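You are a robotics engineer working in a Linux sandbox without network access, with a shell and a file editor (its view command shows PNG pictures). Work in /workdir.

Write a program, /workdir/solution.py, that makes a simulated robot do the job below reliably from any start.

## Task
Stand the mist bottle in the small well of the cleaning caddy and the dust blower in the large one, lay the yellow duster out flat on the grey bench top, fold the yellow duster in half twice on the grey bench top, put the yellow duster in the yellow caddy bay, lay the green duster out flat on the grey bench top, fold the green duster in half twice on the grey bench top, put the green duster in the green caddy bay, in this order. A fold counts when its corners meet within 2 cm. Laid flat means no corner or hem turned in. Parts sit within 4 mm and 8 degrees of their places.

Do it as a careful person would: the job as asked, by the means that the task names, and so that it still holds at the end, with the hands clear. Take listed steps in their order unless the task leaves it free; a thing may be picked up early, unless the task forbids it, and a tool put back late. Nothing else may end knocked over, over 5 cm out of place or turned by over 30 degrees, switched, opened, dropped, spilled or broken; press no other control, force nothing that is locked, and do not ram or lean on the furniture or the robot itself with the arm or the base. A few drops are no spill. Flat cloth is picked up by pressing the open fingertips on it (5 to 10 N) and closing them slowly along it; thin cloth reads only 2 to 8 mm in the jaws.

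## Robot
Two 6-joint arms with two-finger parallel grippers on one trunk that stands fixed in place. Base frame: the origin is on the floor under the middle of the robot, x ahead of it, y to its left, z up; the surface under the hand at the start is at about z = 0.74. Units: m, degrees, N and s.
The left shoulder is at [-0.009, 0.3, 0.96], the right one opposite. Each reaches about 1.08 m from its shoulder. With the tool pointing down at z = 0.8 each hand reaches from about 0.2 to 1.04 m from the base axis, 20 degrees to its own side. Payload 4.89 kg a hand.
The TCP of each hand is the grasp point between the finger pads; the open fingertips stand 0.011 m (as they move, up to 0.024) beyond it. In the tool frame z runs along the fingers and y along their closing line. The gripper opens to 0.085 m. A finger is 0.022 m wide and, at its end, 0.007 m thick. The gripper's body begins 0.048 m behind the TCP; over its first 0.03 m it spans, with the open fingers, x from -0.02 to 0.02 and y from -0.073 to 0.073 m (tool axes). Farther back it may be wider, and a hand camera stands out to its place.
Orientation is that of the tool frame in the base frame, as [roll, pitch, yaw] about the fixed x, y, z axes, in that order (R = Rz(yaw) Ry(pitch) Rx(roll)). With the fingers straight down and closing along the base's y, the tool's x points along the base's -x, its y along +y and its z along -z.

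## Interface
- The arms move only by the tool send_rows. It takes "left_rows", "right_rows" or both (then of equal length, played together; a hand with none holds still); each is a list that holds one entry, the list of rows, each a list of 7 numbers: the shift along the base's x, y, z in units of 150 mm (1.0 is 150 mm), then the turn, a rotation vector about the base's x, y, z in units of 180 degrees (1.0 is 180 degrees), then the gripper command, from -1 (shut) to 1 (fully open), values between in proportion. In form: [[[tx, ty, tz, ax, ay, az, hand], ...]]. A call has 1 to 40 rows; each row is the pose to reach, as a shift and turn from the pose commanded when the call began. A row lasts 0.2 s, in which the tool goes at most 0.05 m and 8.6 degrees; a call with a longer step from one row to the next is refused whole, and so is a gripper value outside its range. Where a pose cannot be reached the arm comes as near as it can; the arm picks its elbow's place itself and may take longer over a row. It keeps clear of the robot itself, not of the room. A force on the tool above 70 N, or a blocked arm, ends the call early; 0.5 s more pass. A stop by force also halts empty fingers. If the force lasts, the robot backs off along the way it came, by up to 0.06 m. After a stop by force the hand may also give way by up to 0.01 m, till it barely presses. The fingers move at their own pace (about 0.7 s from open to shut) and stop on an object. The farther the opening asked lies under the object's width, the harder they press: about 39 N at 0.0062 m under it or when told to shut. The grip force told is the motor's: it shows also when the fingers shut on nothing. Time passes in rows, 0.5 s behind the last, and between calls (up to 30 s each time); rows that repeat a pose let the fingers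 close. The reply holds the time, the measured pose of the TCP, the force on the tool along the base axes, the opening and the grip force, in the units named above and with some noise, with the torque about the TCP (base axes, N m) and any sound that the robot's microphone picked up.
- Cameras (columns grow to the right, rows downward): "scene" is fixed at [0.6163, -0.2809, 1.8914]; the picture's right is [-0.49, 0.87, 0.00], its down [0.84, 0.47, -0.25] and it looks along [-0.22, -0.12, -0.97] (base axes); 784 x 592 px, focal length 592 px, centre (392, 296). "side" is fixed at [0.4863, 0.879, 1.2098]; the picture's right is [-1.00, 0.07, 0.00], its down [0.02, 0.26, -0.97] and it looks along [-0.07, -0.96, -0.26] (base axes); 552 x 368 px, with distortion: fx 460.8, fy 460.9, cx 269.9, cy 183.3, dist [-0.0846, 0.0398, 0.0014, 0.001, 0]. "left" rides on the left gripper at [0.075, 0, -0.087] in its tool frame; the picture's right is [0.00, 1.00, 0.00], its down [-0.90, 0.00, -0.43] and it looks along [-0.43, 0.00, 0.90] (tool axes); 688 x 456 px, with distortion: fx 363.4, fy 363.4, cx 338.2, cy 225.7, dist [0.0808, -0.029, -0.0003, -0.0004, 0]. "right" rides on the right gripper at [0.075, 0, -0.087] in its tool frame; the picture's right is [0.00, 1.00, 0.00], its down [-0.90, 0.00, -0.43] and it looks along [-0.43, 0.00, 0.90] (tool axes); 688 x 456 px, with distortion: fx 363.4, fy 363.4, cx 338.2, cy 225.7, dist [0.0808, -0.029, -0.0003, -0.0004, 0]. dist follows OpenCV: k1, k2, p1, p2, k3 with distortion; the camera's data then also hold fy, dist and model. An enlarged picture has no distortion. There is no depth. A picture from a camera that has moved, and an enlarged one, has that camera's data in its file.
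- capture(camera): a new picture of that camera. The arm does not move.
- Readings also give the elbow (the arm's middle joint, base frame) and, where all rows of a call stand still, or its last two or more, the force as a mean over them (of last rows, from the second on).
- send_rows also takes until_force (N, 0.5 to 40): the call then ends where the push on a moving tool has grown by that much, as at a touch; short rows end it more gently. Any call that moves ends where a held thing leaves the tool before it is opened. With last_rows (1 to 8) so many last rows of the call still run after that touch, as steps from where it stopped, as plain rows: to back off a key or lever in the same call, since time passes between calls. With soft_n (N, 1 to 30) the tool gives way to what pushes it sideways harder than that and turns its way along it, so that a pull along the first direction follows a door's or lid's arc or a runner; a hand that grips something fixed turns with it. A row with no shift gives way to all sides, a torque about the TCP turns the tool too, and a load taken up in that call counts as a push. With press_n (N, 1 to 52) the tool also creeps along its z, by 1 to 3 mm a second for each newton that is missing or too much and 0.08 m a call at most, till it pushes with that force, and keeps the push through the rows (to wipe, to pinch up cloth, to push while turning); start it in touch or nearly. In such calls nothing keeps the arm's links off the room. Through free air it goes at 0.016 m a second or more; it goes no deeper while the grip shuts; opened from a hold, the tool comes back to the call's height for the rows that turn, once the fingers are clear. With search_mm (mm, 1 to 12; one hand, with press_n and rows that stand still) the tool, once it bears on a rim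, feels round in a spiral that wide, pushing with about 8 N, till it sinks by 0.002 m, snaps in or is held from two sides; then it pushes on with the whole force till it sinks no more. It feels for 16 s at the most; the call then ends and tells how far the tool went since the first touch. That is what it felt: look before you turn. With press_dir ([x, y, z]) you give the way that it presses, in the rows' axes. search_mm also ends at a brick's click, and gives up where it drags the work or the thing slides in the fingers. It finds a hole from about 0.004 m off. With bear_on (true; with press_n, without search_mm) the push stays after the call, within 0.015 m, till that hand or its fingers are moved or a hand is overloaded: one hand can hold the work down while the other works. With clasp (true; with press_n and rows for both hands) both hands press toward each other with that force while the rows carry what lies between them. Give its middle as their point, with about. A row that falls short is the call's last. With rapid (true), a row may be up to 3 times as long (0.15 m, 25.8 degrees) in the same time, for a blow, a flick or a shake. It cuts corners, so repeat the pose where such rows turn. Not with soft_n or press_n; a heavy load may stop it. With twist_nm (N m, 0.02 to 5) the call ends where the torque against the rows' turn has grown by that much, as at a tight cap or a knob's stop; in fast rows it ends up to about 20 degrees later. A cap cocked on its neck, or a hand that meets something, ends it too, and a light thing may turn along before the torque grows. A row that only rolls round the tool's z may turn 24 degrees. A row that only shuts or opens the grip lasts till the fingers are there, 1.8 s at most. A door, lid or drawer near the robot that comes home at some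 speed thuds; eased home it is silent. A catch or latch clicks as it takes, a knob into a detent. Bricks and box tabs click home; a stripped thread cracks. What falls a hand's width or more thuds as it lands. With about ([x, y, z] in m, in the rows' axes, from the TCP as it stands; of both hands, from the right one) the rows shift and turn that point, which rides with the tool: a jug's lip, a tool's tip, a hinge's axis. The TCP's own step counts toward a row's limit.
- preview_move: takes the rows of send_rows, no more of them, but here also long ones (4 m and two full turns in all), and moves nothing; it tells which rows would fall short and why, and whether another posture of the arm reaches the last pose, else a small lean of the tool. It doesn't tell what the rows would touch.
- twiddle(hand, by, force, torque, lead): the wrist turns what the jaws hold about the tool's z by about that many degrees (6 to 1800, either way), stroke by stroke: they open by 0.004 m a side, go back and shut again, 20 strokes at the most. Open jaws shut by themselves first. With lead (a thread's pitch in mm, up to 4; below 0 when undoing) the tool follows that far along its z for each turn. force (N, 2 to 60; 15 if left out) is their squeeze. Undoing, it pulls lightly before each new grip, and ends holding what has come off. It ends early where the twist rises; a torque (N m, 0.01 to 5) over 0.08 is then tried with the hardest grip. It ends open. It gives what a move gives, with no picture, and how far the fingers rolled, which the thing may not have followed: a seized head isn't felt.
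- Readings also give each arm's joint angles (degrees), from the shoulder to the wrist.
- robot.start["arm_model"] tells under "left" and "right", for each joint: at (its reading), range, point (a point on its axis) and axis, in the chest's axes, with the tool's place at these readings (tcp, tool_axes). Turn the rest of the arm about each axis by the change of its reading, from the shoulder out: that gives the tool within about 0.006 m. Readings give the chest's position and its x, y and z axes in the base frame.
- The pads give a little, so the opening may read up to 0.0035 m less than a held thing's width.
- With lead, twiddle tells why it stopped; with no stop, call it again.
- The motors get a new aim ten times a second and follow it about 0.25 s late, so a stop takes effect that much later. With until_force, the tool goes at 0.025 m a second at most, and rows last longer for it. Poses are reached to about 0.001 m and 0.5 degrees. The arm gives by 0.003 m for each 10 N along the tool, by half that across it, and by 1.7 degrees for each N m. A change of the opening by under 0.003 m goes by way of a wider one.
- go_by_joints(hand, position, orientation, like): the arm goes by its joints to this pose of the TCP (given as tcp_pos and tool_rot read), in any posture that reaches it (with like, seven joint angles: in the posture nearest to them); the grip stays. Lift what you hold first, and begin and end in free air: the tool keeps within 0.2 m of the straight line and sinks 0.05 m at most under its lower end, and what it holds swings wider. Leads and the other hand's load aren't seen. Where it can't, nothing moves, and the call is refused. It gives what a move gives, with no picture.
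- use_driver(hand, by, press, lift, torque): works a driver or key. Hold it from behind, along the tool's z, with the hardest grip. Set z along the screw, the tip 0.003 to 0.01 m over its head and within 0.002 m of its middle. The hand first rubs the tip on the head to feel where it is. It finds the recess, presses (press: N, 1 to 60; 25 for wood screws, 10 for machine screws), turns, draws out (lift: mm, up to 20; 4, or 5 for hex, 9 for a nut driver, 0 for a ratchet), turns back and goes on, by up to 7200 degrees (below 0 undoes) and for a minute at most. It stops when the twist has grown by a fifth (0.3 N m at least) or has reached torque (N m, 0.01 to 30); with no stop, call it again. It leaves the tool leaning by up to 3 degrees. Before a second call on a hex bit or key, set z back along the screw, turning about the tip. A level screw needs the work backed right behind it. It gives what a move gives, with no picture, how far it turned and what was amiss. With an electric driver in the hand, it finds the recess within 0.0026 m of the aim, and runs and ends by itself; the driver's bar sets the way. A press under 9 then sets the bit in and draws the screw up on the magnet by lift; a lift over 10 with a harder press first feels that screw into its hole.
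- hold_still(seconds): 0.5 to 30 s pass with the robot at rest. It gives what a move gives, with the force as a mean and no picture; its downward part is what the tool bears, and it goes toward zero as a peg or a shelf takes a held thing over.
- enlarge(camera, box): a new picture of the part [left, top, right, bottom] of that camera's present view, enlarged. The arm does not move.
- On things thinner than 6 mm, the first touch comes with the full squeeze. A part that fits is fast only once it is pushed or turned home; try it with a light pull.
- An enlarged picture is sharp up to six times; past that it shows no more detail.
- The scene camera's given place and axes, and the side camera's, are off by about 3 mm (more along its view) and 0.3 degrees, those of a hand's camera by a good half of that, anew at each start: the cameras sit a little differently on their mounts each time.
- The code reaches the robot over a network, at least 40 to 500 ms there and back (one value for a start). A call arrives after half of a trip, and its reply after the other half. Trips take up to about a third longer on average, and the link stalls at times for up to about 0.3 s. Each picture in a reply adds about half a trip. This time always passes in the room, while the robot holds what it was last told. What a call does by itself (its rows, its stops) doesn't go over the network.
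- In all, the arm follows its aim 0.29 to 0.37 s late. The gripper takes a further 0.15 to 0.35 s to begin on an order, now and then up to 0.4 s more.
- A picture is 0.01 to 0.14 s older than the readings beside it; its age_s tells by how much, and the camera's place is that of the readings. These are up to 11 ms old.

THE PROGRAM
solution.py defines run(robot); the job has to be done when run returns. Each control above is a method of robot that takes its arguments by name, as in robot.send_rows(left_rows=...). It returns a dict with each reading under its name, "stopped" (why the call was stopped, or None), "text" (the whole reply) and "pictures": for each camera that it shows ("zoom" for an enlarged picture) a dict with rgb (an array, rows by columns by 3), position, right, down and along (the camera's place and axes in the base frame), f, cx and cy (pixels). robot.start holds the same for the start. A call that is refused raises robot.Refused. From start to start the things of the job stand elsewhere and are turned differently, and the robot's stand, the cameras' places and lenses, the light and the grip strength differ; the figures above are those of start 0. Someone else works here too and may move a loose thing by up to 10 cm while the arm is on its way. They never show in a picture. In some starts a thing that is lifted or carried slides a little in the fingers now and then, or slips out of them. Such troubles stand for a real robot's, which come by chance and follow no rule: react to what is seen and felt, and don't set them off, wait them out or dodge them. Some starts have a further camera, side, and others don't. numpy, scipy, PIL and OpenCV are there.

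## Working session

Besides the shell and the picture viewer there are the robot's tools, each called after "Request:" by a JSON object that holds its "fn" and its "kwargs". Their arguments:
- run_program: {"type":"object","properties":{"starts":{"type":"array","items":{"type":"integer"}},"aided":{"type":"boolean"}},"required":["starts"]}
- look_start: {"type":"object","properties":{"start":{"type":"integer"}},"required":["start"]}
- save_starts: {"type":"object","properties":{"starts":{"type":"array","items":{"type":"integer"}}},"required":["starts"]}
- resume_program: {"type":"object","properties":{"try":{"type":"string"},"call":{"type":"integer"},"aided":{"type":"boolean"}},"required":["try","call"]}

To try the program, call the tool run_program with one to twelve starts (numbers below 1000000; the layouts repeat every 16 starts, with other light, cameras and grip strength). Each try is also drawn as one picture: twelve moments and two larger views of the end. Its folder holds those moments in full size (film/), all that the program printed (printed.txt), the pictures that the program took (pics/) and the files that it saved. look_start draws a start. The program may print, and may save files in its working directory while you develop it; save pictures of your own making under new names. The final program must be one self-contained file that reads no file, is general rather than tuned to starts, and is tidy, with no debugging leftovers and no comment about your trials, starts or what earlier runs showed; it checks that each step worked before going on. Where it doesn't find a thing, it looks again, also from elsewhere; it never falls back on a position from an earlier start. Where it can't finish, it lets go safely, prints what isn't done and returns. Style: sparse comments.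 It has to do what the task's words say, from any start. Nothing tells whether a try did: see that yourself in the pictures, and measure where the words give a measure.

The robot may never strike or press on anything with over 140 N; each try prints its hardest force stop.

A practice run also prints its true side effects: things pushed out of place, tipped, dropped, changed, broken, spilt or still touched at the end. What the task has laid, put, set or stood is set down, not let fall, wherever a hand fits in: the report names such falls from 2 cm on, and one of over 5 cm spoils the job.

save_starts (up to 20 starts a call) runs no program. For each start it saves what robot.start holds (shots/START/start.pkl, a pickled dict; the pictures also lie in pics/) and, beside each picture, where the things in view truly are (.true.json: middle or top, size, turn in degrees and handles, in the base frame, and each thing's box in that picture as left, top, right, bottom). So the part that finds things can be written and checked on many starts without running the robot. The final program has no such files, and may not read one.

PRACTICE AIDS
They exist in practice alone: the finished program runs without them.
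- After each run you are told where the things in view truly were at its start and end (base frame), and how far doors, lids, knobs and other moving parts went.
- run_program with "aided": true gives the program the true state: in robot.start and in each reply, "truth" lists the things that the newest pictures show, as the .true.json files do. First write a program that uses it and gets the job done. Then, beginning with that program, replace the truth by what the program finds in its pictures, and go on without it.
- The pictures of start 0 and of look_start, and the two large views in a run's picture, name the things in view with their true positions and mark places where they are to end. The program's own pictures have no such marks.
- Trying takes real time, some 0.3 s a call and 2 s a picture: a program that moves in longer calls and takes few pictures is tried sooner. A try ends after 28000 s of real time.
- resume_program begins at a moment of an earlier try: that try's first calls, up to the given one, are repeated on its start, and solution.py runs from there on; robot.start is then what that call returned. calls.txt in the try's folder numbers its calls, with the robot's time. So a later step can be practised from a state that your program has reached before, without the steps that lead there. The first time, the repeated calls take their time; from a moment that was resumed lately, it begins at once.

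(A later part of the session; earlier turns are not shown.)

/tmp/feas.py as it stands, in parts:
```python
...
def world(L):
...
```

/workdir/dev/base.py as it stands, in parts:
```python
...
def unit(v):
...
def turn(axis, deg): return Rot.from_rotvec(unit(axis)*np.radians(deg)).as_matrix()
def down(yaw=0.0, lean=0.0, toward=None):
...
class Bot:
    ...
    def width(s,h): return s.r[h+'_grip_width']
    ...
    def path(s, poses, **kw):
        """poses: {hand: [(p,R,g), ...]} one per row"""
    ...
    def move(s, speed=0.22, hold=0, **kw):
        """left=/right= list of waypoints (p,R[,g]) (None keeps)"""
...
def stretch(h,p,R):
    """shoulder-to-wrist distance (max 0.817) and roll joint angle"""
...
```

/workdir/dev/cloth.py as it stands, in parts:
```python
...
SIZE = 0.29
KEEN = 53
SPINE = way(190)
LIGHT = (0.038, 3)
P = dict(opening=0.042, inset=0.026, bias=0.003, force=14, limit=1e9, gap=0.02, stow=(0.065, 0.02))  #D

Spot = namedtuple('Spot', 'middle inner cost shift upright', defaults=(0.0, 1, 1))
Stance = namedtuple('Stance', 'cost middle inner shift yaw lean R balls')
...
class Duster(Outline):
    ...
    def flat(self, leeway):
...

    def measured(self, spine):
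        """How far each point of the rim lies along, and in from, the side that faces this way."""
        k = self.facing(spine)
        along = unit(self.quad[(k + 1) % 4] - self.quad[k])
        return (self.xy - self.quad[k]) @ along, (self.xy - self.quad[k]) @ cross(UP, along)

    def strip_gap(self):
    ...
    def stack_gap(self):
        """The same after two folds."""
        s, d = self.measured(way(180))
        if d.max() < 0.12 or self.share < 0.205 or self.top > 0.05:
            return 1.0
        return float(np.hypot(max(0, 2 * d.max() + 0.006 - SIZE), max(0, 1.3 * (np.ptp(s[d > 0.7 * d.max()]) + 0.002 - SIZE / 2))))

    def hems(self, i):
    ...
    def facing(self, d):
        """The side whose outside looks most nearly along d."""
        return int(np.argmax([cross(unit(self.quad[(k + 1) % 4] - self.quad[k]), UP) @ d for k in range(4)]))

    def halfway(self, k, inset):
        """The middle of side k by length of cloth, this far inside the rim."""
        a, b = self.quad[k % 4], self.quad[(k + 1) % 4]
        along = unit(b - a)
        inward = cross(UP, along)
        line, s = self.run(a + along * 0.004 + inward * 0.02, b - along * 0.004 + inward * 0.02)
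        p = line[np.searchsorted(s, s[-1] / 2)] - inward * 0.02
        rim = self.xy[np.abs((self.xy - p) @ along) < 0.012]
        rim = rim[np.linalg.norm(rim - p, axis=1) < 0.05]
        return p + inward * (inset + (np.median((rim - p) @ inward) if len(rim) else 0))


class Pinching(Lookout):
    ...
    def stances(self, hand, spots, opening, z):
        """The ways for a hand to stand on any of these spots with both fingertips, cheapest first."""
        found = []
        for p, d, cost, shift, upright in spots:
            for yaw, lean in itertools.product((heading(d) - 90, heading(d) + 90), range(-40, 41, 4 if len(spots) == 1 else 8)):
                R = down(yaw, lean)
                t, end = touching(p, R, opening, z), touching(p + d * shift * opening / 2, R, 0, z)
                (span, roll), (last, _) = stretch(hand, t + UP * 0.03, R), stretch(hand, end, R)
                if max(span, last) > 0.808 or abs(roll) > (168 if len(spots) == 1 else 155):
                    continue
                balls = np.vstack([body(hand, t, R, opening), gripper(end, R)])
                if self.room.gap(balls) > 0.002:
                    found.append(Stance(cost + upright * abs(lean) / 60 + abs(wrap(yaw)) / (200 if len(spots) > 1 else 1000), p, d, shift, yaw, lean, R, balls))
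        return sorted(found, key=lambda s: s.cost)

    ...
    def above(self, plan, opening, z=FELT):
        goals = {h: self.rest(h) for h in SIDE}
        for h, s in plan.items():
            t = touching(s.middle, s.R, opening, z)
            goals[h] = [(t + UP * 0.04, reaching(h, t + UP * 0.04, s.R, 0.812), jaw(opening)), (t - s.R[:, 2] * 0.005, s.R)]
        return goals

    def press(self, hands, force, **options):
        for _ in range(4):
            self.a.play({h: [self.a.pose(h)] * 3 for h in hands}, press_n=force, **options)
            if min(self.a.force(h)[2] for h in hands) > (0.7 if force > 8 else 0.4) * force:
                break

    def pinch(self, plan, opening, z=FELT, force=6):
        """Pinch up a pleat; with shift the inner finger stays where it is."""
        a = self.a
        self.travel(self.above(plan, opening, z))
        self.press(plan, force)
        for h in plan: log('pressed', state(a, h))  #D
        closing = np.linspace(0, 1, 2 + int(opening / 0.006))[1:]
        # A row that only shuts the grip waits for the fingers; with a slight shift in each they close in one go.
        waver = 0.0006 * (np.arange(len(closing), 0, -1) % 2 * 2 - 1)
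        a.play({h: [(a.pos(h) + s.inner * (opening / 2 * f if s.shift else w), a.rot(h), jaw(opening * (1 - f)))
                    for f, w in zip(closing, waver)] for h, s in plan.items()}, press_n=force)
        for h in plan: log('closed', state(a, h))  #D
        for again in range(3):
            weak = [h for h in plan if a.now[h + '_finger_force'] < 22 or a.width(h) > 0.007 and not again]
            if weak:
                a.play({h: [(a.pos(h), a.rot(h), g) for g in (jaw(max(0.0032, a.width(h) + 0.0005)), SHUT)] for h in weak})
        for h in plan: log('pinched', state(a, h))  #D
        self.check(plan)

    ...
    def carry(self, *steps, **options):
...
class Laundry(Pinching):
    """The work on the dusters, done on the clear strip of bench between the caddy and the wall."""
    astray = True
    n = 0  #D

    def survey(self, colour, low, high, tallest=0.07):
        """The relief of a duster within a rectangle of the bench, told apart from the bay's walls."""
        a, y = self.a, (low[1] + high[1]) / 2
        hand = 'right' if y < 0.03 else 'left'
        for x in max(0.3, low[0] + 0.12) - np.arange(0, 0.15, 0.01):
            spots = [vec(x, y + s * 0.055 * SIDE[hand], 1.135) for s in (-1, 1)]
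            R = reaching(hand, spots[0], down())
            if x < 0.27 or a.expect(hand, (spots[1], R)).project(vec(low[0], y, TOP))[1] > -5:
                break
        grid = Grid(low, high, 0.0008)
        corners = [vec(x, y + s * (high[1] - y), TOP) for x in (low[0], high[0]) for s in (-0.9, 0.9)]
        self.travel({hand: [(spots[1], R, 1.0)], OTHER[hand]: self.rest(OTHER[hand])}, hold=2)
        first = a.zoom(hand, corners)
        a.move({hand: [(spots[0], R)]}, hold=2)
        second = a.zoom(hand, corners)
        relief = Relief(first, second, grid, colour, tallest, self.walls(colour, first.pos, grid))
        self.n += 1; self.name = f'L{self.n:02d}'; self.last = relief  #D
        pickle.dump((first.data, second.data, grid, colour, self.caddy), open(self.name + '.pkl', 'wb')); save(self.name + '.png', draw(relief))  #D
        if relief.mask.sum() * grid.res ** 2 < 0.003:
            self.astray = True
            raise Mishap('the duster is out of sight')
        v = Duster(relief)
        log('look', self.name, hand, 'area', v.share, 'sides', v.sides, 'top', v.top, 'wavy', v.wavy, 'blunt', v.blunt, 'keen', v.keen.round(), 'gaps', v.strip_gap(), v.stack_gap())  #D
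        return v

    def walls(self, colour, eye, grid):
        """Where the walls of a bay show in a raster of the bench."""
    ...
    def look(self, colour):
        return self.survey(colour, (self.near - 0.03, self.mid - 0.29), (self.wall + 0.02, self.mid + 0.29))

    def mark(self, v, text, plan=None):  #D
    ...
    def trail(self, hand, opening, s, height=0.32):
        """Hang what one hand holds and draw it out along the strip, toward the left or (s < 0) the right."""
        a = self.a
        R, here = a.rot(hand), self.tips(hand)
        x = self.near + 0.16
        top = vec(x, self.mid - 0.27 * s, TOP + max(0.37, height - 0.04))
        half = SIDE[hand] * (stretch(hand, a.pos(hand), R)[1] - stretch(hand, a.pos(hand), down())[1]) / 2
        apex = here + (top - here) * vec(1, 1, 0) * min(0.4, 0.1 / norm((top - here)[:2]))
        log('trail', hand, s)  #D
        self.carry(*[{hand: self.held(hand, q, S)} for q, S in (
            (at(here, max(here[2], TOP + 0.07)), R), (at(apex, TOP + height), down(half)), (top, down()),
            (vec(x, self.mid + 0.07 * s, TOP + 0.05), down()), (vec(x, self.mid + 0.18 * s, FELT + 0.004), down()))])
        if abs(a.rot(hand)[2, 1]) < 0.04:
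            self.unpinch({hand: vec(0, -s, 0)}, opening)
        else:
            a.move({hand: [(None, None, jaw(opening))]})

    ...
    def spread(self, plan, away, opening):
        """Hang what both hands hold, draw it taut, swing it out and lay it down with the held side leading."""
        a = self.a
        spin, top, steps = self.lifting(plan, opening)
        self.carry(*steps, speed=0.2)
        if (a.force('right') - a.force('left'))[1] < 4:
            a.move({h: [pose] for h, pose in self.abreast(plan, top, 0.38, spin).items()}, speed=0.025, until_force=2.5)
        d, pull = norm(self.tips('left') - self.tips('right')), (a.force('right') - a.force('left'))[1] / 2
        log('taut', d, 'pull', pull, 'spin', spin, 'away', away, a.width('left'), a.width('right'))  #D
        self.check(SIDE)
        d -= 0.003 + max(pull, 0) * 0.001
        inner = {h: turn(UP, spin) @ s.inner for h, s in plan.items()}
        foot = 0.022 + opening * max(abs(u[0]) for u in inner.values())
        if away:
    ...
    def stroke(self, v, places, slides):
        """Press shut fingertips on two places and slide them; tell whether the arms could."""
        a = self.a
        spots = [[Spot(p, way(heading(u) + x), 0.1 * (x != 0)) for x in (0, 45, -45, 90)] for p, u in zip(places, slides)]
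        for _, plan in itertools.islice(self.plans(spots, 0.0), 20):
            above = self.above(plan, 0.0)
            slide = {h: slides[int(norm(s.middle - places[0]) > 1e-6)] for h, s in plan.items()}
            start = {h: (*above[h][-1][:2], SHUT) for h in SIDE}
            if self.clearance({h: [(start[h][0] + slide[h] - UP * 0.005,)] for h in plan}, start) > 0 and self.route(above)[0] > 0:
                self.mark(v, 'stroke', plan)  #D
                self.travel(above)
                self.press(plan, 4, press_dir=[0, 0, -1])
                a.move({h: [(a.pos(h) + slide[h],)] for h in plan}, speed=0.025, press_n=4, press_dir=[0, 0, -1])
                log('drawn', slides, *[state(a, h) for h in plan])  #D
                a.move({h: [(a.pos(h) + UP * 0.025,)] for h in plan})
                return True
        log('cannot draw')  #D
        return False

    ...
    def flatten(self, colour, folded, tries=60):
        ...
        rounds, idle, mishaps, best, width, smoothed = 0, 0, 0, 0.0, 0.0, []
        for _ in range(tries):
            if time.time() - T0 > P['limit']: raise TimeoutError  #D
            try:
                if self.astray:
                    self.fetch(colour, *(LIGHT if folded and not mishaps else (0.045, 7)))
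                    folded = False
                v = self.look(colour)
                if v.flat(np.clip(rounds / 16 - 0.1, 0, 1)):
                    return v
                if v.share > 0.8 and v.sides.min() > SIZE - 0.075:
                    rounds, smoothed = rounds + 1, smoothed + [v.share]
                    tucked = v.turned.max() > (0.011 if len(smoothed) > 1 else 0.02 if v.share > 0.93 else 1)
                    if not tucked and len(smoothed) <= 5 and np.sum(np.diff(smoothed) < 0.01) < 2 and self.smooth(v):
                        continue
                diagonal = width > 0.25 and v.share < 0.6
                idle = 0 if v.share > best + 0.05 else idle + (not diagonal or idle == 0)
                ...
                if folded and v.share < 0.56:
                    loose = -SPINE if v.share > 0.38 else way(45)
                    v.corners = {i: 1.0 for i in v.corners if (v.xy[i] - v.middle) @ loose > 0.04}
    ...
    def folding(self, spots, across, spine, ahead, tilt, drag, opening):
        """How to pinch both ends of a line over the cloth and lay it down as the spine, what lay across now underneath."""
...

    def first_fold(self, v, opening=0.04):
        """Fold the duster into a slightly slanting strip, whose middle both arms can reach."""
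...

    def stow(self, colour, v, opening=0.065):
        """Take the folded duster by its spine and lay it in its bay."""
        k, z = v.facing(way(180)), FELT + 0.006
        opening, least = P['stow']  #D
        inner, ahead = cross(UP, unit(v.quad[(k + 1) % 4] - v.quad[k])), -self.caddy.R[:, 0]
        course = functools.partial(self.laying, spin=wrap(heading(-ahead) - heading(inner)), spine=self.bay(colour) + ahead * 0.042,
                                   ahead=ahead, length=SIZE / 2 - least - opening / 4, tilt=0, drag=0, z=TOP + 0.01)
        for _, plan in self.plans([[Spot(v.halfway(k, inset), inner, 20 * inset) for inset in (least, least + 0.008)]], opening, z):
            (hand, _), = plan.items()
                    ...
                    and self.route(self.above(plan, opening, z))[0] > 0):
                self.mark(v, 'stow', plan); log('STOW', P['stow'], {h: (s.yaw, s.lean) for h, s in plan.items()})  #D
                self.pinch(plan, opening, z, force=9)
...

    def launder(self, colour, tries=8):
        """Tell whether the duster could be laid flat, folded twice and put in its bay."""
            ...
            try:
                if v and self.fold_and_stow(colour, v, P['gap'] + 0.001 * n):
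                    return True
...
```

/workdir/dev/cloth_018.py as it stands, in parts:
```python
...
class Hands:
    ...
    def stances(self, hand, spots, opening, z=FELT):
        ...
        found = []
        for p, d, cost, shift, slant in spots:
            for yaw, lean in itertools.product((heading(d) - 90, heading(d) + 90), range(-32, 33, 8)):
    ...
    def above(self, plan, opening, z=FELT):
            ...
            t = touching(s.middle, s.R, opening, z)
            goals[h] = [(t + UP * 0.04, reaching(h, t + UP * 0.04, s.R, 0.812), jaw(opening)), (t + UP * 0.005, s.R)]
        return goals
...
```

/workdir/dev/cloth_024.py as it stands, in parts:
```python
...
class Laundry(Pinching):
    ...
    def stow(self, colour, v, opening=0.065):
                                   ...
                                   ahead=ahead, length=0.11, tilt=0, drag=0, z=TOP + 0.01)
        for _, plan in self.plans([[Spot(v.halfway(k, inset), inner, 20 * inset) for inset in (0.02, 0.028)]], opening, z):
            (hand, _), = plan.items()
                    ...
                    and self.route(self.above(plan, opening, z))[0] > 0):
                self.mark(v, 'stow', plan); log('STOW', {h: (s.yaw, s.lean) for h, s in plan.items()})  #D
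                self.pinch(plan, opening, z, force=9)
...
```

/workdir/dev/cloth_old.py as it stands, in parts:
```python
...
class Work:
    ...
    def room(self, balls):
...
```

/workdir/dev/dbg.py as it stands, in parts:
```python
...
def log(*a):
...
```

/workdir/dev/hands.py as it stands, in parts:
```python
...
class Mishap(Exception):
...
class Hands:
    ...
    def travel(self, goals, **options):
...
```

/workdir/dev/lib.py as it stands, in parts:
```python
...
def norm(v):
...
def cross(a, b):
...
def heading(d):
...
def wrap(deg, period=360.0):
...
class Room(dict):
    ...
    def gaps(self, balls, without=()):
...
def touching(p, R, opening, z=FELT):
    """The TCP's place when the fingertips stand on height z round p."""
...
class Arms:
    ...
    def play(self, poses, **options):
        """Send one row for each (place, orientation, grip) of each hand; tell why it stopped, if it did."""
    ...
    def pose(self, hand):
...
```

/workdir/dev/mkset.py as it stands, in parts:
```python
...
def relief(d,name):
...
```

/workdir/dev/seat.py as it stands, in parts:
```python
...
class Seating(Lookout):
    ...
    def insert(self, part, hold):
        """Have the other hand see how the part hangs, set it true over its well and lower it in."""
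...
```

```bash
cd /workdir; cat /tmp/f7.py; cat /tmp/sk.py /tmp/st.py /tmp/t12.py dev/story.py; python3 - <<'E'
import sys; sys.path.insert(0,'/tmp')
from feas import *
for L in range(16):
    w=world(L)
    ys=[y for y in np.arange(0,-0.8,-0.005) if min(w.room.gaps(np.array([[x,y,TOP+0.01,0.0] for x in np.arange(w.near+0.03,w.near+0.25,0.01)]),['caddy']))<0.0]
    print(L,round(w.near,3),round(w.wall,3),round(w.mid,3),round(ys[0],3) if ys else None)
E
```

```text
from feas import *
for L in range(16):
    w=world(L); t=np.array(w.room['tub']); pts=[vec(b[0],b[1])+s*b[2]*vec(b[4],b[5])+q*b[3]*vec(-b[5],b[4]) for b in t for s in(-1,1) for q in(-1,1)]; pts=np.array(pts)
    far=pts[pts[:,0]>w.near-0.03]
    print(L,round(w.near,3),round(w.mid,3),'cad y',round(w.caddy.p[1],3),'tub xmax',pts[:,0].max().round(3),'ymax',pts[:,1].max().round(3), far[:,1].max().round(3) if len(far) else None, 'rwall',round(w.room['walls'][1][1]+0.5,3))
for L in (0,3):
    w=world(L); print('layout',L,round(w.near,3),round(w.wall,3),round(w.mid,3))
    for ang in (-10,-20,-30):
      for y in (-0.05,-0.1,-0.15,-0.2):
        u=way(ang); x=w.near+0.015+0.145*abs(u[1]); spine=vec(x,y,0); hem=spine+u*0.145; across=cross(UP,u)
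        out=[]
        for h,p in (('right',hem-u*0.01),('left',spine+u*0.016)):
            st=w.stances(h,[Spot(p,across,0,0)],0.042,FELT)
            sg=1 if h=='right' else -1
            d={}
            for s in st: d.setdefault(round(wrap(s.yaw)),[]).append(round(np.degrees(np.arcsin(-s.R[:,2]@u*sg))))
            out.append((h,{k:(min(v),max(v)) for k,v in d.items()}))
        print('  ',ang,y,round(x,3),out)
import sys; sys.path.insert(0,'/tmp')
from t12 import *
import re,glob
# stacks that have a close-up: rectified, spine at the bottom
def stacks(runs,pat='F'):
    for run in runs.split(','):
        for f in sorted(glob.glob(f'/workdir/runs/{run}_start*/{pat}*.png')):
            yield run,f.split('start')[1].split('/')[0],int(f[-6:-4])
def tile(v,text,spine=way(180)):
    k=v.facing(spine); a,b=v.quad[k],v.quad[(k+1)%4]; u=unit(b-a); n=cross(UP,u); m=(a+b)/2
    S,D=np.meshgrid(np.arange(-0.1,0.1,0.0008),np.arange(0.175,-0.012,-0.0008)); pts=m+S[...,None]*u+D[...,None]*n
    pts2=v.relief.behind(pts); cell=v.relief.grid.cell(pts2).astype(np.float32)
    rgb=cv2.remap(v.relief.rgb,cell[...,0],cell[...,1],cv2.INTER_LINEAR).astype(np.float32); sh=blur(rgb,0.7); rgb=np.clip(sh+1.5*(sh-blur(rgb,4)),0,255).astype(np.uint8)
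    h=cv2.remap(v.relief.height*v.relief.mask,cell[...,0],cell[...,1],cv2.INTER_LINEAR); col=cv2.applyColorMap(np.clip(h/0.03*255,0,255).astype(np.uint8),cv2.COLORMAP_TURBO)[...,::-1].copy()
    for im in (rgb,col): im[int(30/.8),::6]=(255,0,0); im[::6,int(27.5/.8)]=im[::6,int(172.5/.8)]=(255,0,0)
    cv2.putText(rgb,text,(4,12),0,0.45,(0,0,255),1); return np.vstack([rgb,col])
if __name__=='__main__':
    ims=[]
    for run,s,l in stacks(sys.argv[2],sys.argv[3] if len(sys.argv)>3 else 'F'):
        v=V(run,s,l); ss,d=v.measured(way(180))
        ims.append(tile(v,f'{s}:{l} d{d.max()*1000:.0f} w{np.ptp(ss[d>0.7*d.max()])*1000:.0f} g{v.stack_gap()*1000:.0f}'))
    c=int(sys.argv[1]); ims+=[ims[0]*0]*(-len(ims)%c); save('/tmp/m.png',np.vstack([np.hstack(ims[i:i+c]) for i in range(0,len(ims),c)]))
import sys; sys.path.insert(0,'/tmp')
from t12 import *
import re,glob
# strips right after FOLD 1: rectified so that the spine is at the bottom; rgb and heights
out=[]
for run in sys.argv[2].split(','):
  for d in sorted(glob.glob(f'/workdir/runs/{run}_start*')):
    L=open(d+'/log.txt').read().split('\n'); s=d.split('start')[1]
    for i,l in enumerate(L):
        if ' FOLD 1' in l:
            nxt=next((m for m in L[i:i+14] if ' look ' in m),None)
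            if nxt: out.append((run,s,int(nxt.split()[2][1:]),[m for m in L[i-1:i+12] if 'pinched' in m or 'taut' in m or 'tilt' in m]))
ims=[]
for run,s,l,info in out:
    v=V(run,s,l); k=v.facing(SPINE); a,b=v.quad[k],v.quad[(k+1)%4]; u=unit(b-a); n=cross(UP,u); m=(a+b)/2
    S,D=np.meshgrid(np.arange(-0.17,0.17,0.001),np.arange(0.175,-0.012,-0.001)); pts=m+S[...,None]*u+D[...,None]*n
    pts2=v.relief.behind(pts); cell=v.relief.grid.cell(pts2).astype(np.float32)
    rgb=cv2.remap(v.relief.rgb,cell[...,0],cell[...,1],cv2.INTER_LINEAR).astype(np.float32); sh=blur(rgb,0.7); rgb=np.clip(sh+2*(sh-blur(rgb,4)),0,255).astype(np.uint8)
    h=cv2.remap(v.relief.height*v.relief.mask,cell[...,0],cell[...,1],cv2.INTER_LINEAR); col=cv2.applyColorMap(np.clip(h/0.02*255,0,255).astype(np.uint8),cv2.COLORMAP_TURBO)[...,::-1].copy()
    for im in (rgb,col): im[175-145,::6]=(255,0,0); im[::6,25]=im[::6,315]=(255,0,0)
    w=[re.search(r'w=(\S+)',x).group(1) for x in info if 'pinched' in x][:2]
    cv2.putText(rgb,f'{run} {s}:{l} w{w}',(28,170),0,0.45,(255,0,0),1); ims.append(np.vstack([rgb,col]))
c=int(sys.argv[1]); ims+=[ims[0]*0]*(-len(ims)%c); save('/tmp/m.png',np.vstack([np.hstack(ims[i:i+c]) for i in range(0,len(ims),c)]))
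import sys,os,pickle; sys.path.insert(0,'/workdir/dev'); os.chdir('/tmp')
from cloth import *
def V(run,s,l):
    d=pickle.load(open(f'/workdir/runs/{run}_start{s}/L{int(l):02d}.pkl','rb'))
    return Duster(Relief(Picture(d[0]),Picture(d[1]),d[2],d[3],0.07,np.zeros(d[2].shape,bool)))
if __name__=='__main__':
  ims=[]
  for x in sys.argv[2:]:
    run,s,ls=x.split(':')
    for l in ls.split(','):
        v=V(run,s,l); strip=v.share>0.38; S,D=v.measured(SPINE if strip else way(180)); g=v.strip_gap() if strip else v.stack_gap()
        n=420 if strip else 270; im=cv2.getRectSubPix(np.ascontiguousarray(v.relief.rgb),(n,n),tuple(map(float,v.relief.grid.cell(v.middle+(v.middle-v.relief.eye)*XY*0.02)))); im=cv2.resize(im,(270,270))
        for i,t in enumerate([f'{s}:{l} g{g*1000:.0f} d{D.max()*1000:.0f} s{np.ptp(S[D>0.7*D.max()])*1000:.0f}',f'a{v.share:.3f} t{v.top*1000:.0f}']): cv2.putText(im,t,(3,14+248*i),0,0.5,(255,0,0),1)
        cv2.line(im,(240,265),(240+int(0.02/0.0008*270/n),265),(255,0,0),2); ims.append(im)
  c=int(sys.argv[1]); ims+=[ims[0]*0]*(-len(ims)%c); save('/tmp/m.png',np.vstack([np.hstack(ims[i:i+c]) for i in range(0,len(ims),c)]))
import sys,glob,re
run=sys.argv[1]
for d in sorted(glob.glob(f'/workdir/runs/{run}_start*'),key=lambda d:int(re.findall(r'\d+',d)[-1])):
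    if len(sys.argv)>2 and d.split('start')[-1] not in sys.argv[2].split(','): continue
    out=[]
    for l in open(d+'/log.txt'):
        w=l.split()
        if len(w)<2 or l[0]!='[': continue
        last=w[0]
        if w[1]=='look': 
            g=min(map(float,w[-2:])) if 'gaps' in w else 1
            if out and out[-1].startswith(('FOLD1','C','R0','R2','R3','R5')) and g<1: g=float(w[-2 if out[-1]=='FOLD1' else -1]); out.append(f"[{w[2][1:]}:{float(w[5]):.2f} g{g*1000:.0f}]")
            else: out.append(f"[{w[2][1:]}:{float(w[5]):.2f}]")
        elif w[1]=='taut': out.append(f"{float(w[2])*100:.0f}{'+' if w[8]=='True' else '-'}")
        elif w[1]=='kind' and w[2]!='A': out[-1]+=w[2]
        elif w[1]=='LIGHT': out.append('l')
        elif w[1]=='ENDSEEN': out.append('E'+w[2].replace('[','').replace(']','')[:0]+','.join(str(round(float(x))) for x in re.findall(r'-?[\d.]+',w[2]))+f'b{float(w[3]):.2f}')
        elif w[1]=='RELAY': out.append('R'+w[2][3:]+'N'+w[3])
        elif w[1]=='drawn': out.append('d')
        elif w[1] in('brush','bare','FLIP','STOW'): out.append(w[1])
        elif w[1]=='CURE': out.append(f'cure{w[2]}{float(w[4]):.0f}')
        elif w[1]=='TRY': out.append(f'v{w[2]}:{float(w[4])*1000:.1f}')
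        elif w[1]=='CATCH': out.append(f'C{float(w[2])*1000:.1f}/{float(w[3])*1000:.1f}')
        elif w[1]=='INBAY': out.append(f'BAY{float(w[2])*1000:.0f}/{float(w[3])*1e4:.0f}')
        elif w[1] in('END','REDO','searched','shift'): out.append(w[1]+(w[2] if w[1]=='END' else ''))
        elif w[1]=='plan': out.append('p')
        elif w[1]=='in': out.append('i')
        elif w[1]=='MISHAP': out.append('M('+' '.join(w[2:7])[:22]+')')
        elif w[1] in('tilt','TRIAL','AGAIN','TIGHT','CRASH','cannot','trail','FOLD','STEP'): out.append(w[1]+(w[2] if w[1] in('tilt','STEP','FOLD') else '')+('('+','.join(w[3:])+')' if w[1]=='FOLD' and len(w)>3 else ''))
    print(d.split('start')[-1],last,' '.join(out).replace('trail','T'))
0 0.681 1.032 0.0 -0.69
1 0.631 0.986 0.0 None
2 0.632 0.99 0.0 -0.38
3 0.682 1.04 -0.049 -0.605
4 0.682 1.038 0.0 -0.65
5 0.681 1.038 0.0 -0.695
6 0.631 0.992 0.0 -0.53
7 0.683 1.044 0.0 -0.655
8 0.631 0.988 0.0 -0.465
9 0.682 1.04 0.0 -0.505
10 0.633 0.994 0.0 -0.465
11 0.629 0.982 0.0 None
12 0.631 0.99 0.0 -0.255
13 0.682 1.042 -0.051 -0.47
14 0.682 1.038 -0.001 None
15 0.681 1.038 0.0 -0.665
```

```bash
cd /workdir; python3 - <<'E'
import re
s=open('dev/cloth.py').read()
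def rep(a,b,n=1):
    global s
    assert s.count(a)==n,(a,s.count(a)); s=s.replace(a,b)
rep("SPINE = way(190)","SPINE = way(170)")
rep("P = dict(opening=0.042, inset=0.026, bias=0.003, force=14, limit=1e9, gap=0.02, stow=(0.065, 0.02))  #D",
    "P = dict(jut=0.011, inset=0.012, lean=16, force=10, limit=1e9, gap=0.021)  #D")
rep("Spot = namedtuple('Spot', 'middle inner cost shift upright', defaults=(0.0, 1, 1))","Spot = namedtuple('Spot', 'middle inner cost shift slant', defaults=(0.0, 1, 0.0))")
rep("        p = line[np.searchsorted(s, s[-1] / 2)] - inward * 0.02\n","        p = np.array([np.interp(s[-1] / 2, s, x) for x in line.T]) - inward * 0.02\n")
rep("        for p, d, cost, shift, upright in spots:","        for p, d, cost, shift, slant in spots:")
rep("""                    found.append(Stance(cost + upright * abs(lean) / 60 + abs(wrap(yaw)) / (200 if len(spots) > 1 else 1000), p, d, shift, yaw, lean, R, balls))
""","""                    awkward = norm(R[:, 2] * XY - slant) + abs(wrap(yaw)) / (200 if len(spots) > 1 else 1000)
                    found.append(Stance(cost + awkward, p, d, shift, yaw, lean, R, balls))
""")
rep("(t - s.R[:, 2] * 0.005, s.R)]","(t + UP * 0.005, s.R)]")
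rep("""    def press(self, hands, force, **options):
        for _ in range(4):
            self.a.play({h: [self.a.pose(h)] * 3 for h in hands}, press_n=force, **options)
""","""    def press(self, hands, force):
        for _ in range(4):
            self.a.play({h: [self.a.pose(h)] * 3 for h in hands}, press_n=force, press_dir=DOWNWARD)
""")
rep("LIGHT = (0.038, 3)\n","LIGHT = (0.038, 3)\nDOWNWARD = [0, 0, -1]\n")
rep("""        a = self.a
        self.travel(self.above(plan, opening, z))
        self.press(plan, force)
""","""        a, goals = self.a, self.above(plan, opening, z)
        self.travel(goals)
        if force > 8:
            log('aimed', *[(a.pos(h) - goals[h][-1][0]) * 1000 for h in plan])  #D
            a.move({h: goals[h][-1:] for h in plan})
            log('aimed', *[(a.pos(h) - goals[h][-1][0]) * 1000 for h in plan])  #D
        self.press(plan, force)
        log('stood', *[(a.pos(h) - goals[h][-1][0]) * 1000 for h in plan])  #D
""")
rep("for h, s in plan.items()}, press_n=force)","for h, s in plan.items()}, press_n=force, press_dir=DOWNWARD)")
rep("self.press(plan, 4, press_dir=[0, 0, -1])","self.press(plan, 4)")
rep("press_n=4, press_dir=[0, 0, -1])","press_n=4, press_dir=DOWNWARD)")
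rep("""        v = Duster(relief)
""","""        try:
            v = Duster(relief)
        except (ValueError, IndexError, cv2.error):
            raise Mishap('the outline is unclear')
""")
rep("""        return self.survey(colour, (self.near - 0.03, self.mid - 0.29), (self.wall + 0.02, self.mid + 0.29))
""","""        return self.survey(colour, (self.near - 0.03, self.focus - 0.29), (self.wall + 0.02, self.focus + 0.29))
""")
rep("    astray = True\n    n = 0  #D","    astray, focus = True, 0.0\n    n = 0  #D")
rep("""        log('trail', hand, s)  #D
""","""        log('trail', hand, s)  #D
        self.focus = self.mid
""")
rep("""        self.carry(*steps, speed=0.2)
""","""        self.focus = self.mid
        self.carry(*steps, speed=0.2)
""")
rep("""                if v.flat(np.clip(rounds / 16 - 0.1, 0, 1)):
                    return v
                if v.share > 0.8 and v.sides.min() > SIZE - 0.075:
""","""                if v.flat(np.clip(rounds / 16 - 0.1, 0, 1)) and not folded:
                    return v
                if v.share > 0.8 and v.sides.min() > SIZE - 0.075 and not folded:
""")
rep("loose = -SPINE if v.share > 0.38 else way(45)","loose = -SPINE if v.share > 0.38 else way(-45)")
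i=s.index("    def first_fold("); j=s.index("    def stow(")
s=s[:i]+'''    def station(self):
        """How far to the right the folds are made, so that the right hand can lean in over the far hem."""
        R = down(heading(SPINE), 18)
        for y in self.mid - np.arange(0, 0.2, 0.01):
            end = np.array([(self.near + x, y - 0.19, TOP, 0) for x in np.arange(0.04, 0.24, 0.02)])
            hem = touching(vec(self.near + 0.19, y - 0.025, 0), R, 0.04) + UP * 0.03
            if stretch('right', hem, R)[0] < 0.79 or self.room.gap(end) < 0.01:
                break
        return y

    def first_fold(self, v, opening=0.04):
        """Fold the duster into a slightly slanting strip, whose middle both arms can reach; its lower hem juts out a little."""
        k, y = v.facing(way(0)), self.station()
        ends = [v.halfway(k + j, 0.014) for j in (1, 3)]
        across = unit(cross(UP, ends[0] - ends[1]))
        plan, course = self.folding([Spot(p - across * P['jut'], across, 0, 0) for p in ends], across,
                                    vec(self.near + 0.05, y, 0), SPINE, 30, 0.07, opening)
        self.mark(v, 'fold', plan); log('FOLD', 1, P['jut'], y)  #D
        self.pinch(plan, opening, force=9)
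        self.focus = y
        self.lay(plan, course)

    def second_fold(self, v, opening=0.042):
        """Fold the strip across; the hand on its hems leans, so that the fingers' edges catch the lower one too."""
        k = v.facing(SPINE)
        inward = v.axes(k)[1]
        across = cross(inward, UP)
        ends = v.halfway(k, 0.014), v.halfway(k + 2, P['inset'])
        ridge = sum(ends) @ across / 2 - 0.003
        spots = [Spot(p + across * (ridge - p @ across), across, 0, 0, inward * np.sin(np.radians(lean)))
                 for p, lean in zip(ends, (22 - P['lean'], -P['lean']))]
        plan, course = self.folding(spots, across, vec(self.near + 0.06, self.focus, 0), way(180), 30, 0.05, opening)
        self.mark(v, 'fold', plan); log('FOLD', 2, P['inset'], P['lean'], P['force'], 'skew', (ends[0] - ends[1]) @ across)  #D
        self.pinch(plan, opening, force=P['force'])
        log('CATCH', self.a.width('left'), self.a.width('right'))  #D
        self.lay(plan, course)

'''+s[j:]
rep("""        opening, least = P['stow']  #D
        inner, ahead = cross(UP, unit(v.quad[(k + 1) % 4] - v.quad[k])), -self.caddy.R[:, 0]
""","""        inner, ahead = v.axes(k)[1], -self.caddy.R[:, 0]
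""")
rep("ahead * 0.042,","ahead * 0.038,")
rep("length=SIZE / 2 - least - opening / 4,","length=SIZE / 2 - 0.02 - opening / 4,")
rep("for inset in (least, least + 0.008)","for inset in (0.02, 0.028)")
rep("log('STOW', P['stow'], {","log('STOW', {")
rep('''    def measured(self, spine):
        """How far each point of the rim lies along, and in from, the side that faces this way."""
        k = self.facing(spine)
        along = unit(self.quad[(k + 1) % 4] - self.quad[k])
        return (self.xy - self.quad[k]) @ along, (self.xy - self.quad[k]) @ cross(UP, along)
''','''    def axes(self, k):
        """The directions along side k and inward from it."""
        along = unit(self.quad[(k + 1) % 4] - self.quad[k % 4])
        return np.array([along, cross(UP, along)])

    def measured(self, spine):
        """How far each point of the rim lies along, and in from, the side that faces this way."""
        k = self.facing(spine)
        return self.axes(k) @ (self.xy - self.quad[k]).T
''')
rep('''        """The same after two folds."""
        s, d = self.measured(way(180))
        if d.max() < 0.12 or self.share < 0.205 or self.top > 0.05:
            return 1.0
        return float(np.hypot(max(0, 2 * d.max() + 0.006 - SIZE), max(0, 1.3 * (np.ptp(s[d > 0.7 * d.max()]) + 0.002 - SIZE / 2))))
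''','''        """The same after two folds; the rumples of a layer count against it."""
        k, (s, d) = self.facing(way(180)), self.measured(way(180))
        if d.max() < 0.12 or self.share < 0.205 or self.top > 0.05:
            return 1.0
        s = s[d > 0.7 * d.max()]
        inside = np.array(list(itertools.product(np.linspace(s.min() + 0.018, s.max() - 0.018, 30), np.linspace(0.065, d.max() - 0.015, 20))))
        rough = np.ptp(np.percentile(self.relief.at(self.quad[k] + inside @ self.axes(k)), (5, 98)))
        self.terms = np.array([2 * d.max() + 0.003 - SIZE, 1.5 * (np.ptp(s) + 0.003 - SIZE / 2), 5 * (rough - 0.011)])  #D
        return norm(np.maximum(0, (2 * d.max() + 0.003 - SIZE, 1.5 * (np.ptp(s) + 0.003 - SIZE / 2), 5 * (rough - 0.011))))
''')
rep("""        return int(np.argmax([cross(unit(self.quad[(k + 1) % 4] - self.quad[k]), UP) @ d for k in range(4)]))""",
    """        return int(np.argmin([self.axes(k)[1] @ d for k in range(4)]))""")
rep("""        along = unit(b - a)
        inward = cross(UP, along)
        line, s""","""        along, inward = self.axes(k)
        line, s""")
rep("def launder(self, colour, tries=8):","def launder(self, colour, tries=10):")
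rep("P['gap'] + 0.001 * n","P['gap'] + 0.0015 * n")
open('dev/cloth.py','w').write(s)
E
cat > /tmp/f3.py <<'E'
from feas import *
import time
class V:
    def __init__(s,q): s.quad=q
    def facing(s,d): return Duster.facing(s,d)
    def axes(s,k): return Duster.axes(s,k)
    def halfway(s,k,inset):
        a,b=s.quad[k%4],s.quad[(k+1)%4]; return (a+b)/2+cross(UP,unit(b-a))*inset
def rect(c,a,b,ang): return np.array([c+turn(UP,ang)@vec(x*a/2,y*b/2,0) for x,y in((1,1),(-1,1),(-1,-1),(1,-1))])
if len(sys.argv)>2: P.update(eval(sys.argv[2]))
for L in map(int,sys.argv[1].split(',')):
    w=world(L); w.mark=lambda *a:0; w.pinch=lambda *a,**k:0
    def lay(plan,course):
        P['show']=1; print('  ',{h:(round(wrap(s.yaw)),s.lean) for h,s in plan.items()},'tilt',course.keywords['tilt'],end=' '); st=course(plan); P['show']=0
    w.lay=lay; y=w.focus=w.station()
    print(L,round(w.near,3),round(y,3))
    for name,q in [('1',rect(vec(w.near+0.17+dx,w.mid+dy,0),.29,.29,ang)) for dx,dy,ang in((0,0,0),(0.02,0.03,-12),(0.02,-0.03,12))]+[('2',rect(vec(w.near+0.05+dx,y,0)+way(ang)*0.075,.15,.29,ang)) for dx,ang in((0,-10),(0.02,-4),(-0.01,-16))]:
        t=time.time()
        try: (w.first_fold if name=='1' else w.second_fold)(V(q))
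        except Mishap as e: print('   ',name,e)
E
cd /tmp; python3 f3.py 0,2,3,12,13
```

```text
0 0.681 -0.19
   {'left': (90, 0), 'right': (90, 0)} tilt 30     0    0    38    23    30    30
   {'left': (78, 0), 'right': (78, 0)} tilt 30     0    0    38    23    30    30
   {'left': (-78, 0), 'right': (-78, 0)} tilt 30     0    0    38    23    30    30
   {'left': (-10, 16), 'right': (-10, -16)} tilt 30     2    0    28    17    30    30
   {'left': (-4, 24), 'right': (-4, -12)} tilt 30     8    0    24    15    30    30
   {'left': (-16, 12), 'right': (-16, -20)} tilt 30     2    0    30    19    30    30
2 0.632 -0.1
   {'left': (90, 0), 'right': (90, 0)} tilt 30     0    0    16    15    30    30
   {'left': (78, 0), 'right': (78, 0)} tilt 30     0    0    16    15    30    30
   {'left': (-78, 0), 'right': (-78, 0)} tilt 30     0    0    16    15    30    30
   {'left': (-10, 12), 'right': (-10, -20)} tilt 30     0    0    6    15    30    30
   {'left': (-4, 8), 'right': (176, 16)} tilt 30     6    0    8    15    30    30
   {'left': (-16, 8), 'right': (-16, -24)} tilt 30     0    0    8    15    30    30
3 0.682 -0.239
   {'left': (90, 0), 'right': (90, 0)} tilt 30     0    0    38    31    30    30
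   {'left': (78, 0), 'right': (78, 0)} tilt 30     2    0    38    31    30    30
   {'left': (-78, 0), 'right': (-78, 0)} tilt 30     0    0    38    31    30    30
   {'left': (-10, 16), 'right': (-10, -16)} tilt 30     0    0    38    25    30    30
   {'left': (-4, 24), 'right': (-4, -12)} tilt 30     2    0    34    19    30    30
   {'left': (-16, 8), 'right': (-16, -20)} tilt 30     38    2    38    31    30    30
12 0.631 -0.06
   {'left': (90, 0), 'right': (90, 0)} tilt 30     0    0    12    15    30    30
   {'left': (78, 0), 'right': (78, 0)} tilt 30     0    0    12    15    30    30
   {'left': (-78, 0), 'right': (-78, 0)} tilt 30     0    0    12    15    30    30
   {'left': (-10, 12), 'right': (-10, -20)} tilt 30     6    0    2    15    30    30
   {'left': (-4, 12), 'right': (176, 12)} tilt 30     4    0    2    15    30    30
   {'left': (-16, 8), 'right': (-16, -24)} tilt 30     2    0    4    15    30    30
13 0.682 -0.241
   {'left': (90, 0), 'right': (90, 0)} tilt 30     0    0    38    31    30    30
   {'left': (78, 0), 'right': (78, 0)} tilt 30     2    0    38    31    30    30
   {'left': (-78, 0), 'right': (-78, 0)} tilt 30     0    0    38    31    30    30
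   {'left': (-10, 16), 'right': (-10, -16)} tilt 30     0    0    38    25    30    30
   {'left': (-4, 24), 'right': (-4, -12)} tilt 30     2    0    34    21    30    30
   {'left': (-16, 8), 'right': (-16, -20)} tilt 30     38    2    38    31    30    30
```

```bash
cd /workdir; python3 - <<'E'
s=open('dev/cloth.py').read()
def rep(a,b,n=1):
    global s
    assert s.count(a)==n,(a,s.count(a)); s=s.replace(a,b)
rep("for y in self.mid - np.arange(0, 0.2, 0.01):","for y in np.linspace(self.mid, -0.17, 18):")
rep("if stretch('right', hem, R)[0] < 0.79 or","if stretch('right', hem, R)[0] < 0.795 or")
rep("(22 - P['lean'], -P['lean'])","(32 - P['lean'], -P['lean'])")
rep("v.halfway(k, 0.014), v.halfway(k + 2, P['inset'])","v.halfway(k, 0.017), v.halfway(k + 2, P['inset'])")
open('dev/cloth.py','w').write(s)
E
cd /tmp; python3 f3.py 0,2,3,12; python3 f3.py 0,2 "dict(inset=0.018,lean=6)"
```

```text
0 0.681 -0.17
   {'left': (90, 0), 'right': (90, 0)} tilt 30     0    0    36    21    30    30
   {'left': (78, 0), 'right': (78, 0)} tilt 30     0    0    36    21    30    30
   {'left': (-78, 0), 'right': (-78, 0)} tilt 30     0    0    36    21    30    30
   {'left': (-10, 20), 'right': (-10, -16)} tilt 30     4    0    22    15    30    30
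   {'left': (-4, 28), 'right': (-4, -8)} tilt 30     0    0    20    15    30    30
   {'left': (-16, 16), 'right': (-16, -20)} tilt 30     4    0    26    15    30    30
2 0.632 -0.08
   {'left': (90, 0), 'right': (90, 0)} tilt 30     0    0    14    15    30    30
   {'left': (78, 0), 'right': (78, 0)} tilt 30     0    0    14    15    30    30
   {'left': (-78, 0), 'right': (-78, 0)} tilt 30     0    0    14    15    30    30
   {'left': (-10, 16), 'right': (-10, -20)} tilt 30     2    0    2    15    30    30
   {'left': (-4, 24), 'right': (-4, -12)} tilt 30     0    0    0    15    30    30
   {'left': (-16, 16), 'right': (-16, -20)} tilt 30     0    0    2    15    30    30
3 0.682 -0.17
   {'left': (90, 0), 'right': (90, 0)} tilt 30     0    0    36    21    30    30
   {'left': (78, 0), 'right': (78, 0)} tilt 30     2    0    36    21    30    30
   {'left': (-78, 0), 'right': (-78, 0)} tilt 30     0    0    36    21    30    30
   {'left': (-10, 20), 'right': (-10, -16)} tilt 30     6    0    24    15    30    30
   {'left': (-4, 28), 'right': (-4, -8)} tilt 22     0    0    20    11    22    22
   {'left': (-16, 16), 'right': (-16, -20)} tilt 30     4    0    26    15    30    30
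12 0.631 -0.06
   {'left': (90, 0), 'right': (90, 0)} tilt 30     0    0    12    15    30    30
   {'left': (78, 0), 'right': (78, 0)} tilt 30     0    0    12    15    30    30
   {'left': (-78, 0), 'right': (-78, 0)} tilt 30     0    0    12    15    30    30
   {'left': (-10, 16), 'right': (-10, -20)} tilt 30     6    0    0    15    30    30
   {'left': (-4, 24), 'right': (-4, -12)} tilt 30     4    0    0    15    30    30
   {'left': (-16, 16), 'right': (-16, -20)} tilt 30     0    0    0    15    30    30
0 0.681 -0.17
   {'left': (90, 0), 'right': (90, 0)} tilt 30     0    0    36    21    30    30
   {'left': (78, 0), 'right': (78, 0)} tilt 30     0    0    36    21    30    30
   {'left': (-78, 0), 'right': (-78, 0)} tilt 30     0    0    36    21    30    30
   {'left': (-10, 28), 'right': (-10, -12)} tilt 30     0    0    20    15    30    30
   {'left': (-4, 28), 'right': (-4, -12)} tilt 30     8    0    20    15    30    30
   {'left': (-16, 28), 'right': (-16, -12)} tilt 30     0    0    20    15    30    30
2 0.632 -0.08
   {'left': (90, 0), 'right': (90, 0)} tilt 30     0    0    14    15    30    30
   {'left': (78, 0), 'right': (78, 0)} tilt 30     0    0    14    15    30    30
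   {'left': (-78, 0), 'right': (-78, 0)} tilt 30     0    0    14    15    30    30
   {'left': (-10, 24), 'right': (-10, -16)} tilt 30     0    0    0    15    30    30
   {'left': (-4, 24), 'right': (-4, -16)} tilt 30     6    0    0    15    30    30
   {'left': (-16, 24), 'right': (-16, -12)} tilt 30     0    0    0    15    30    30
```

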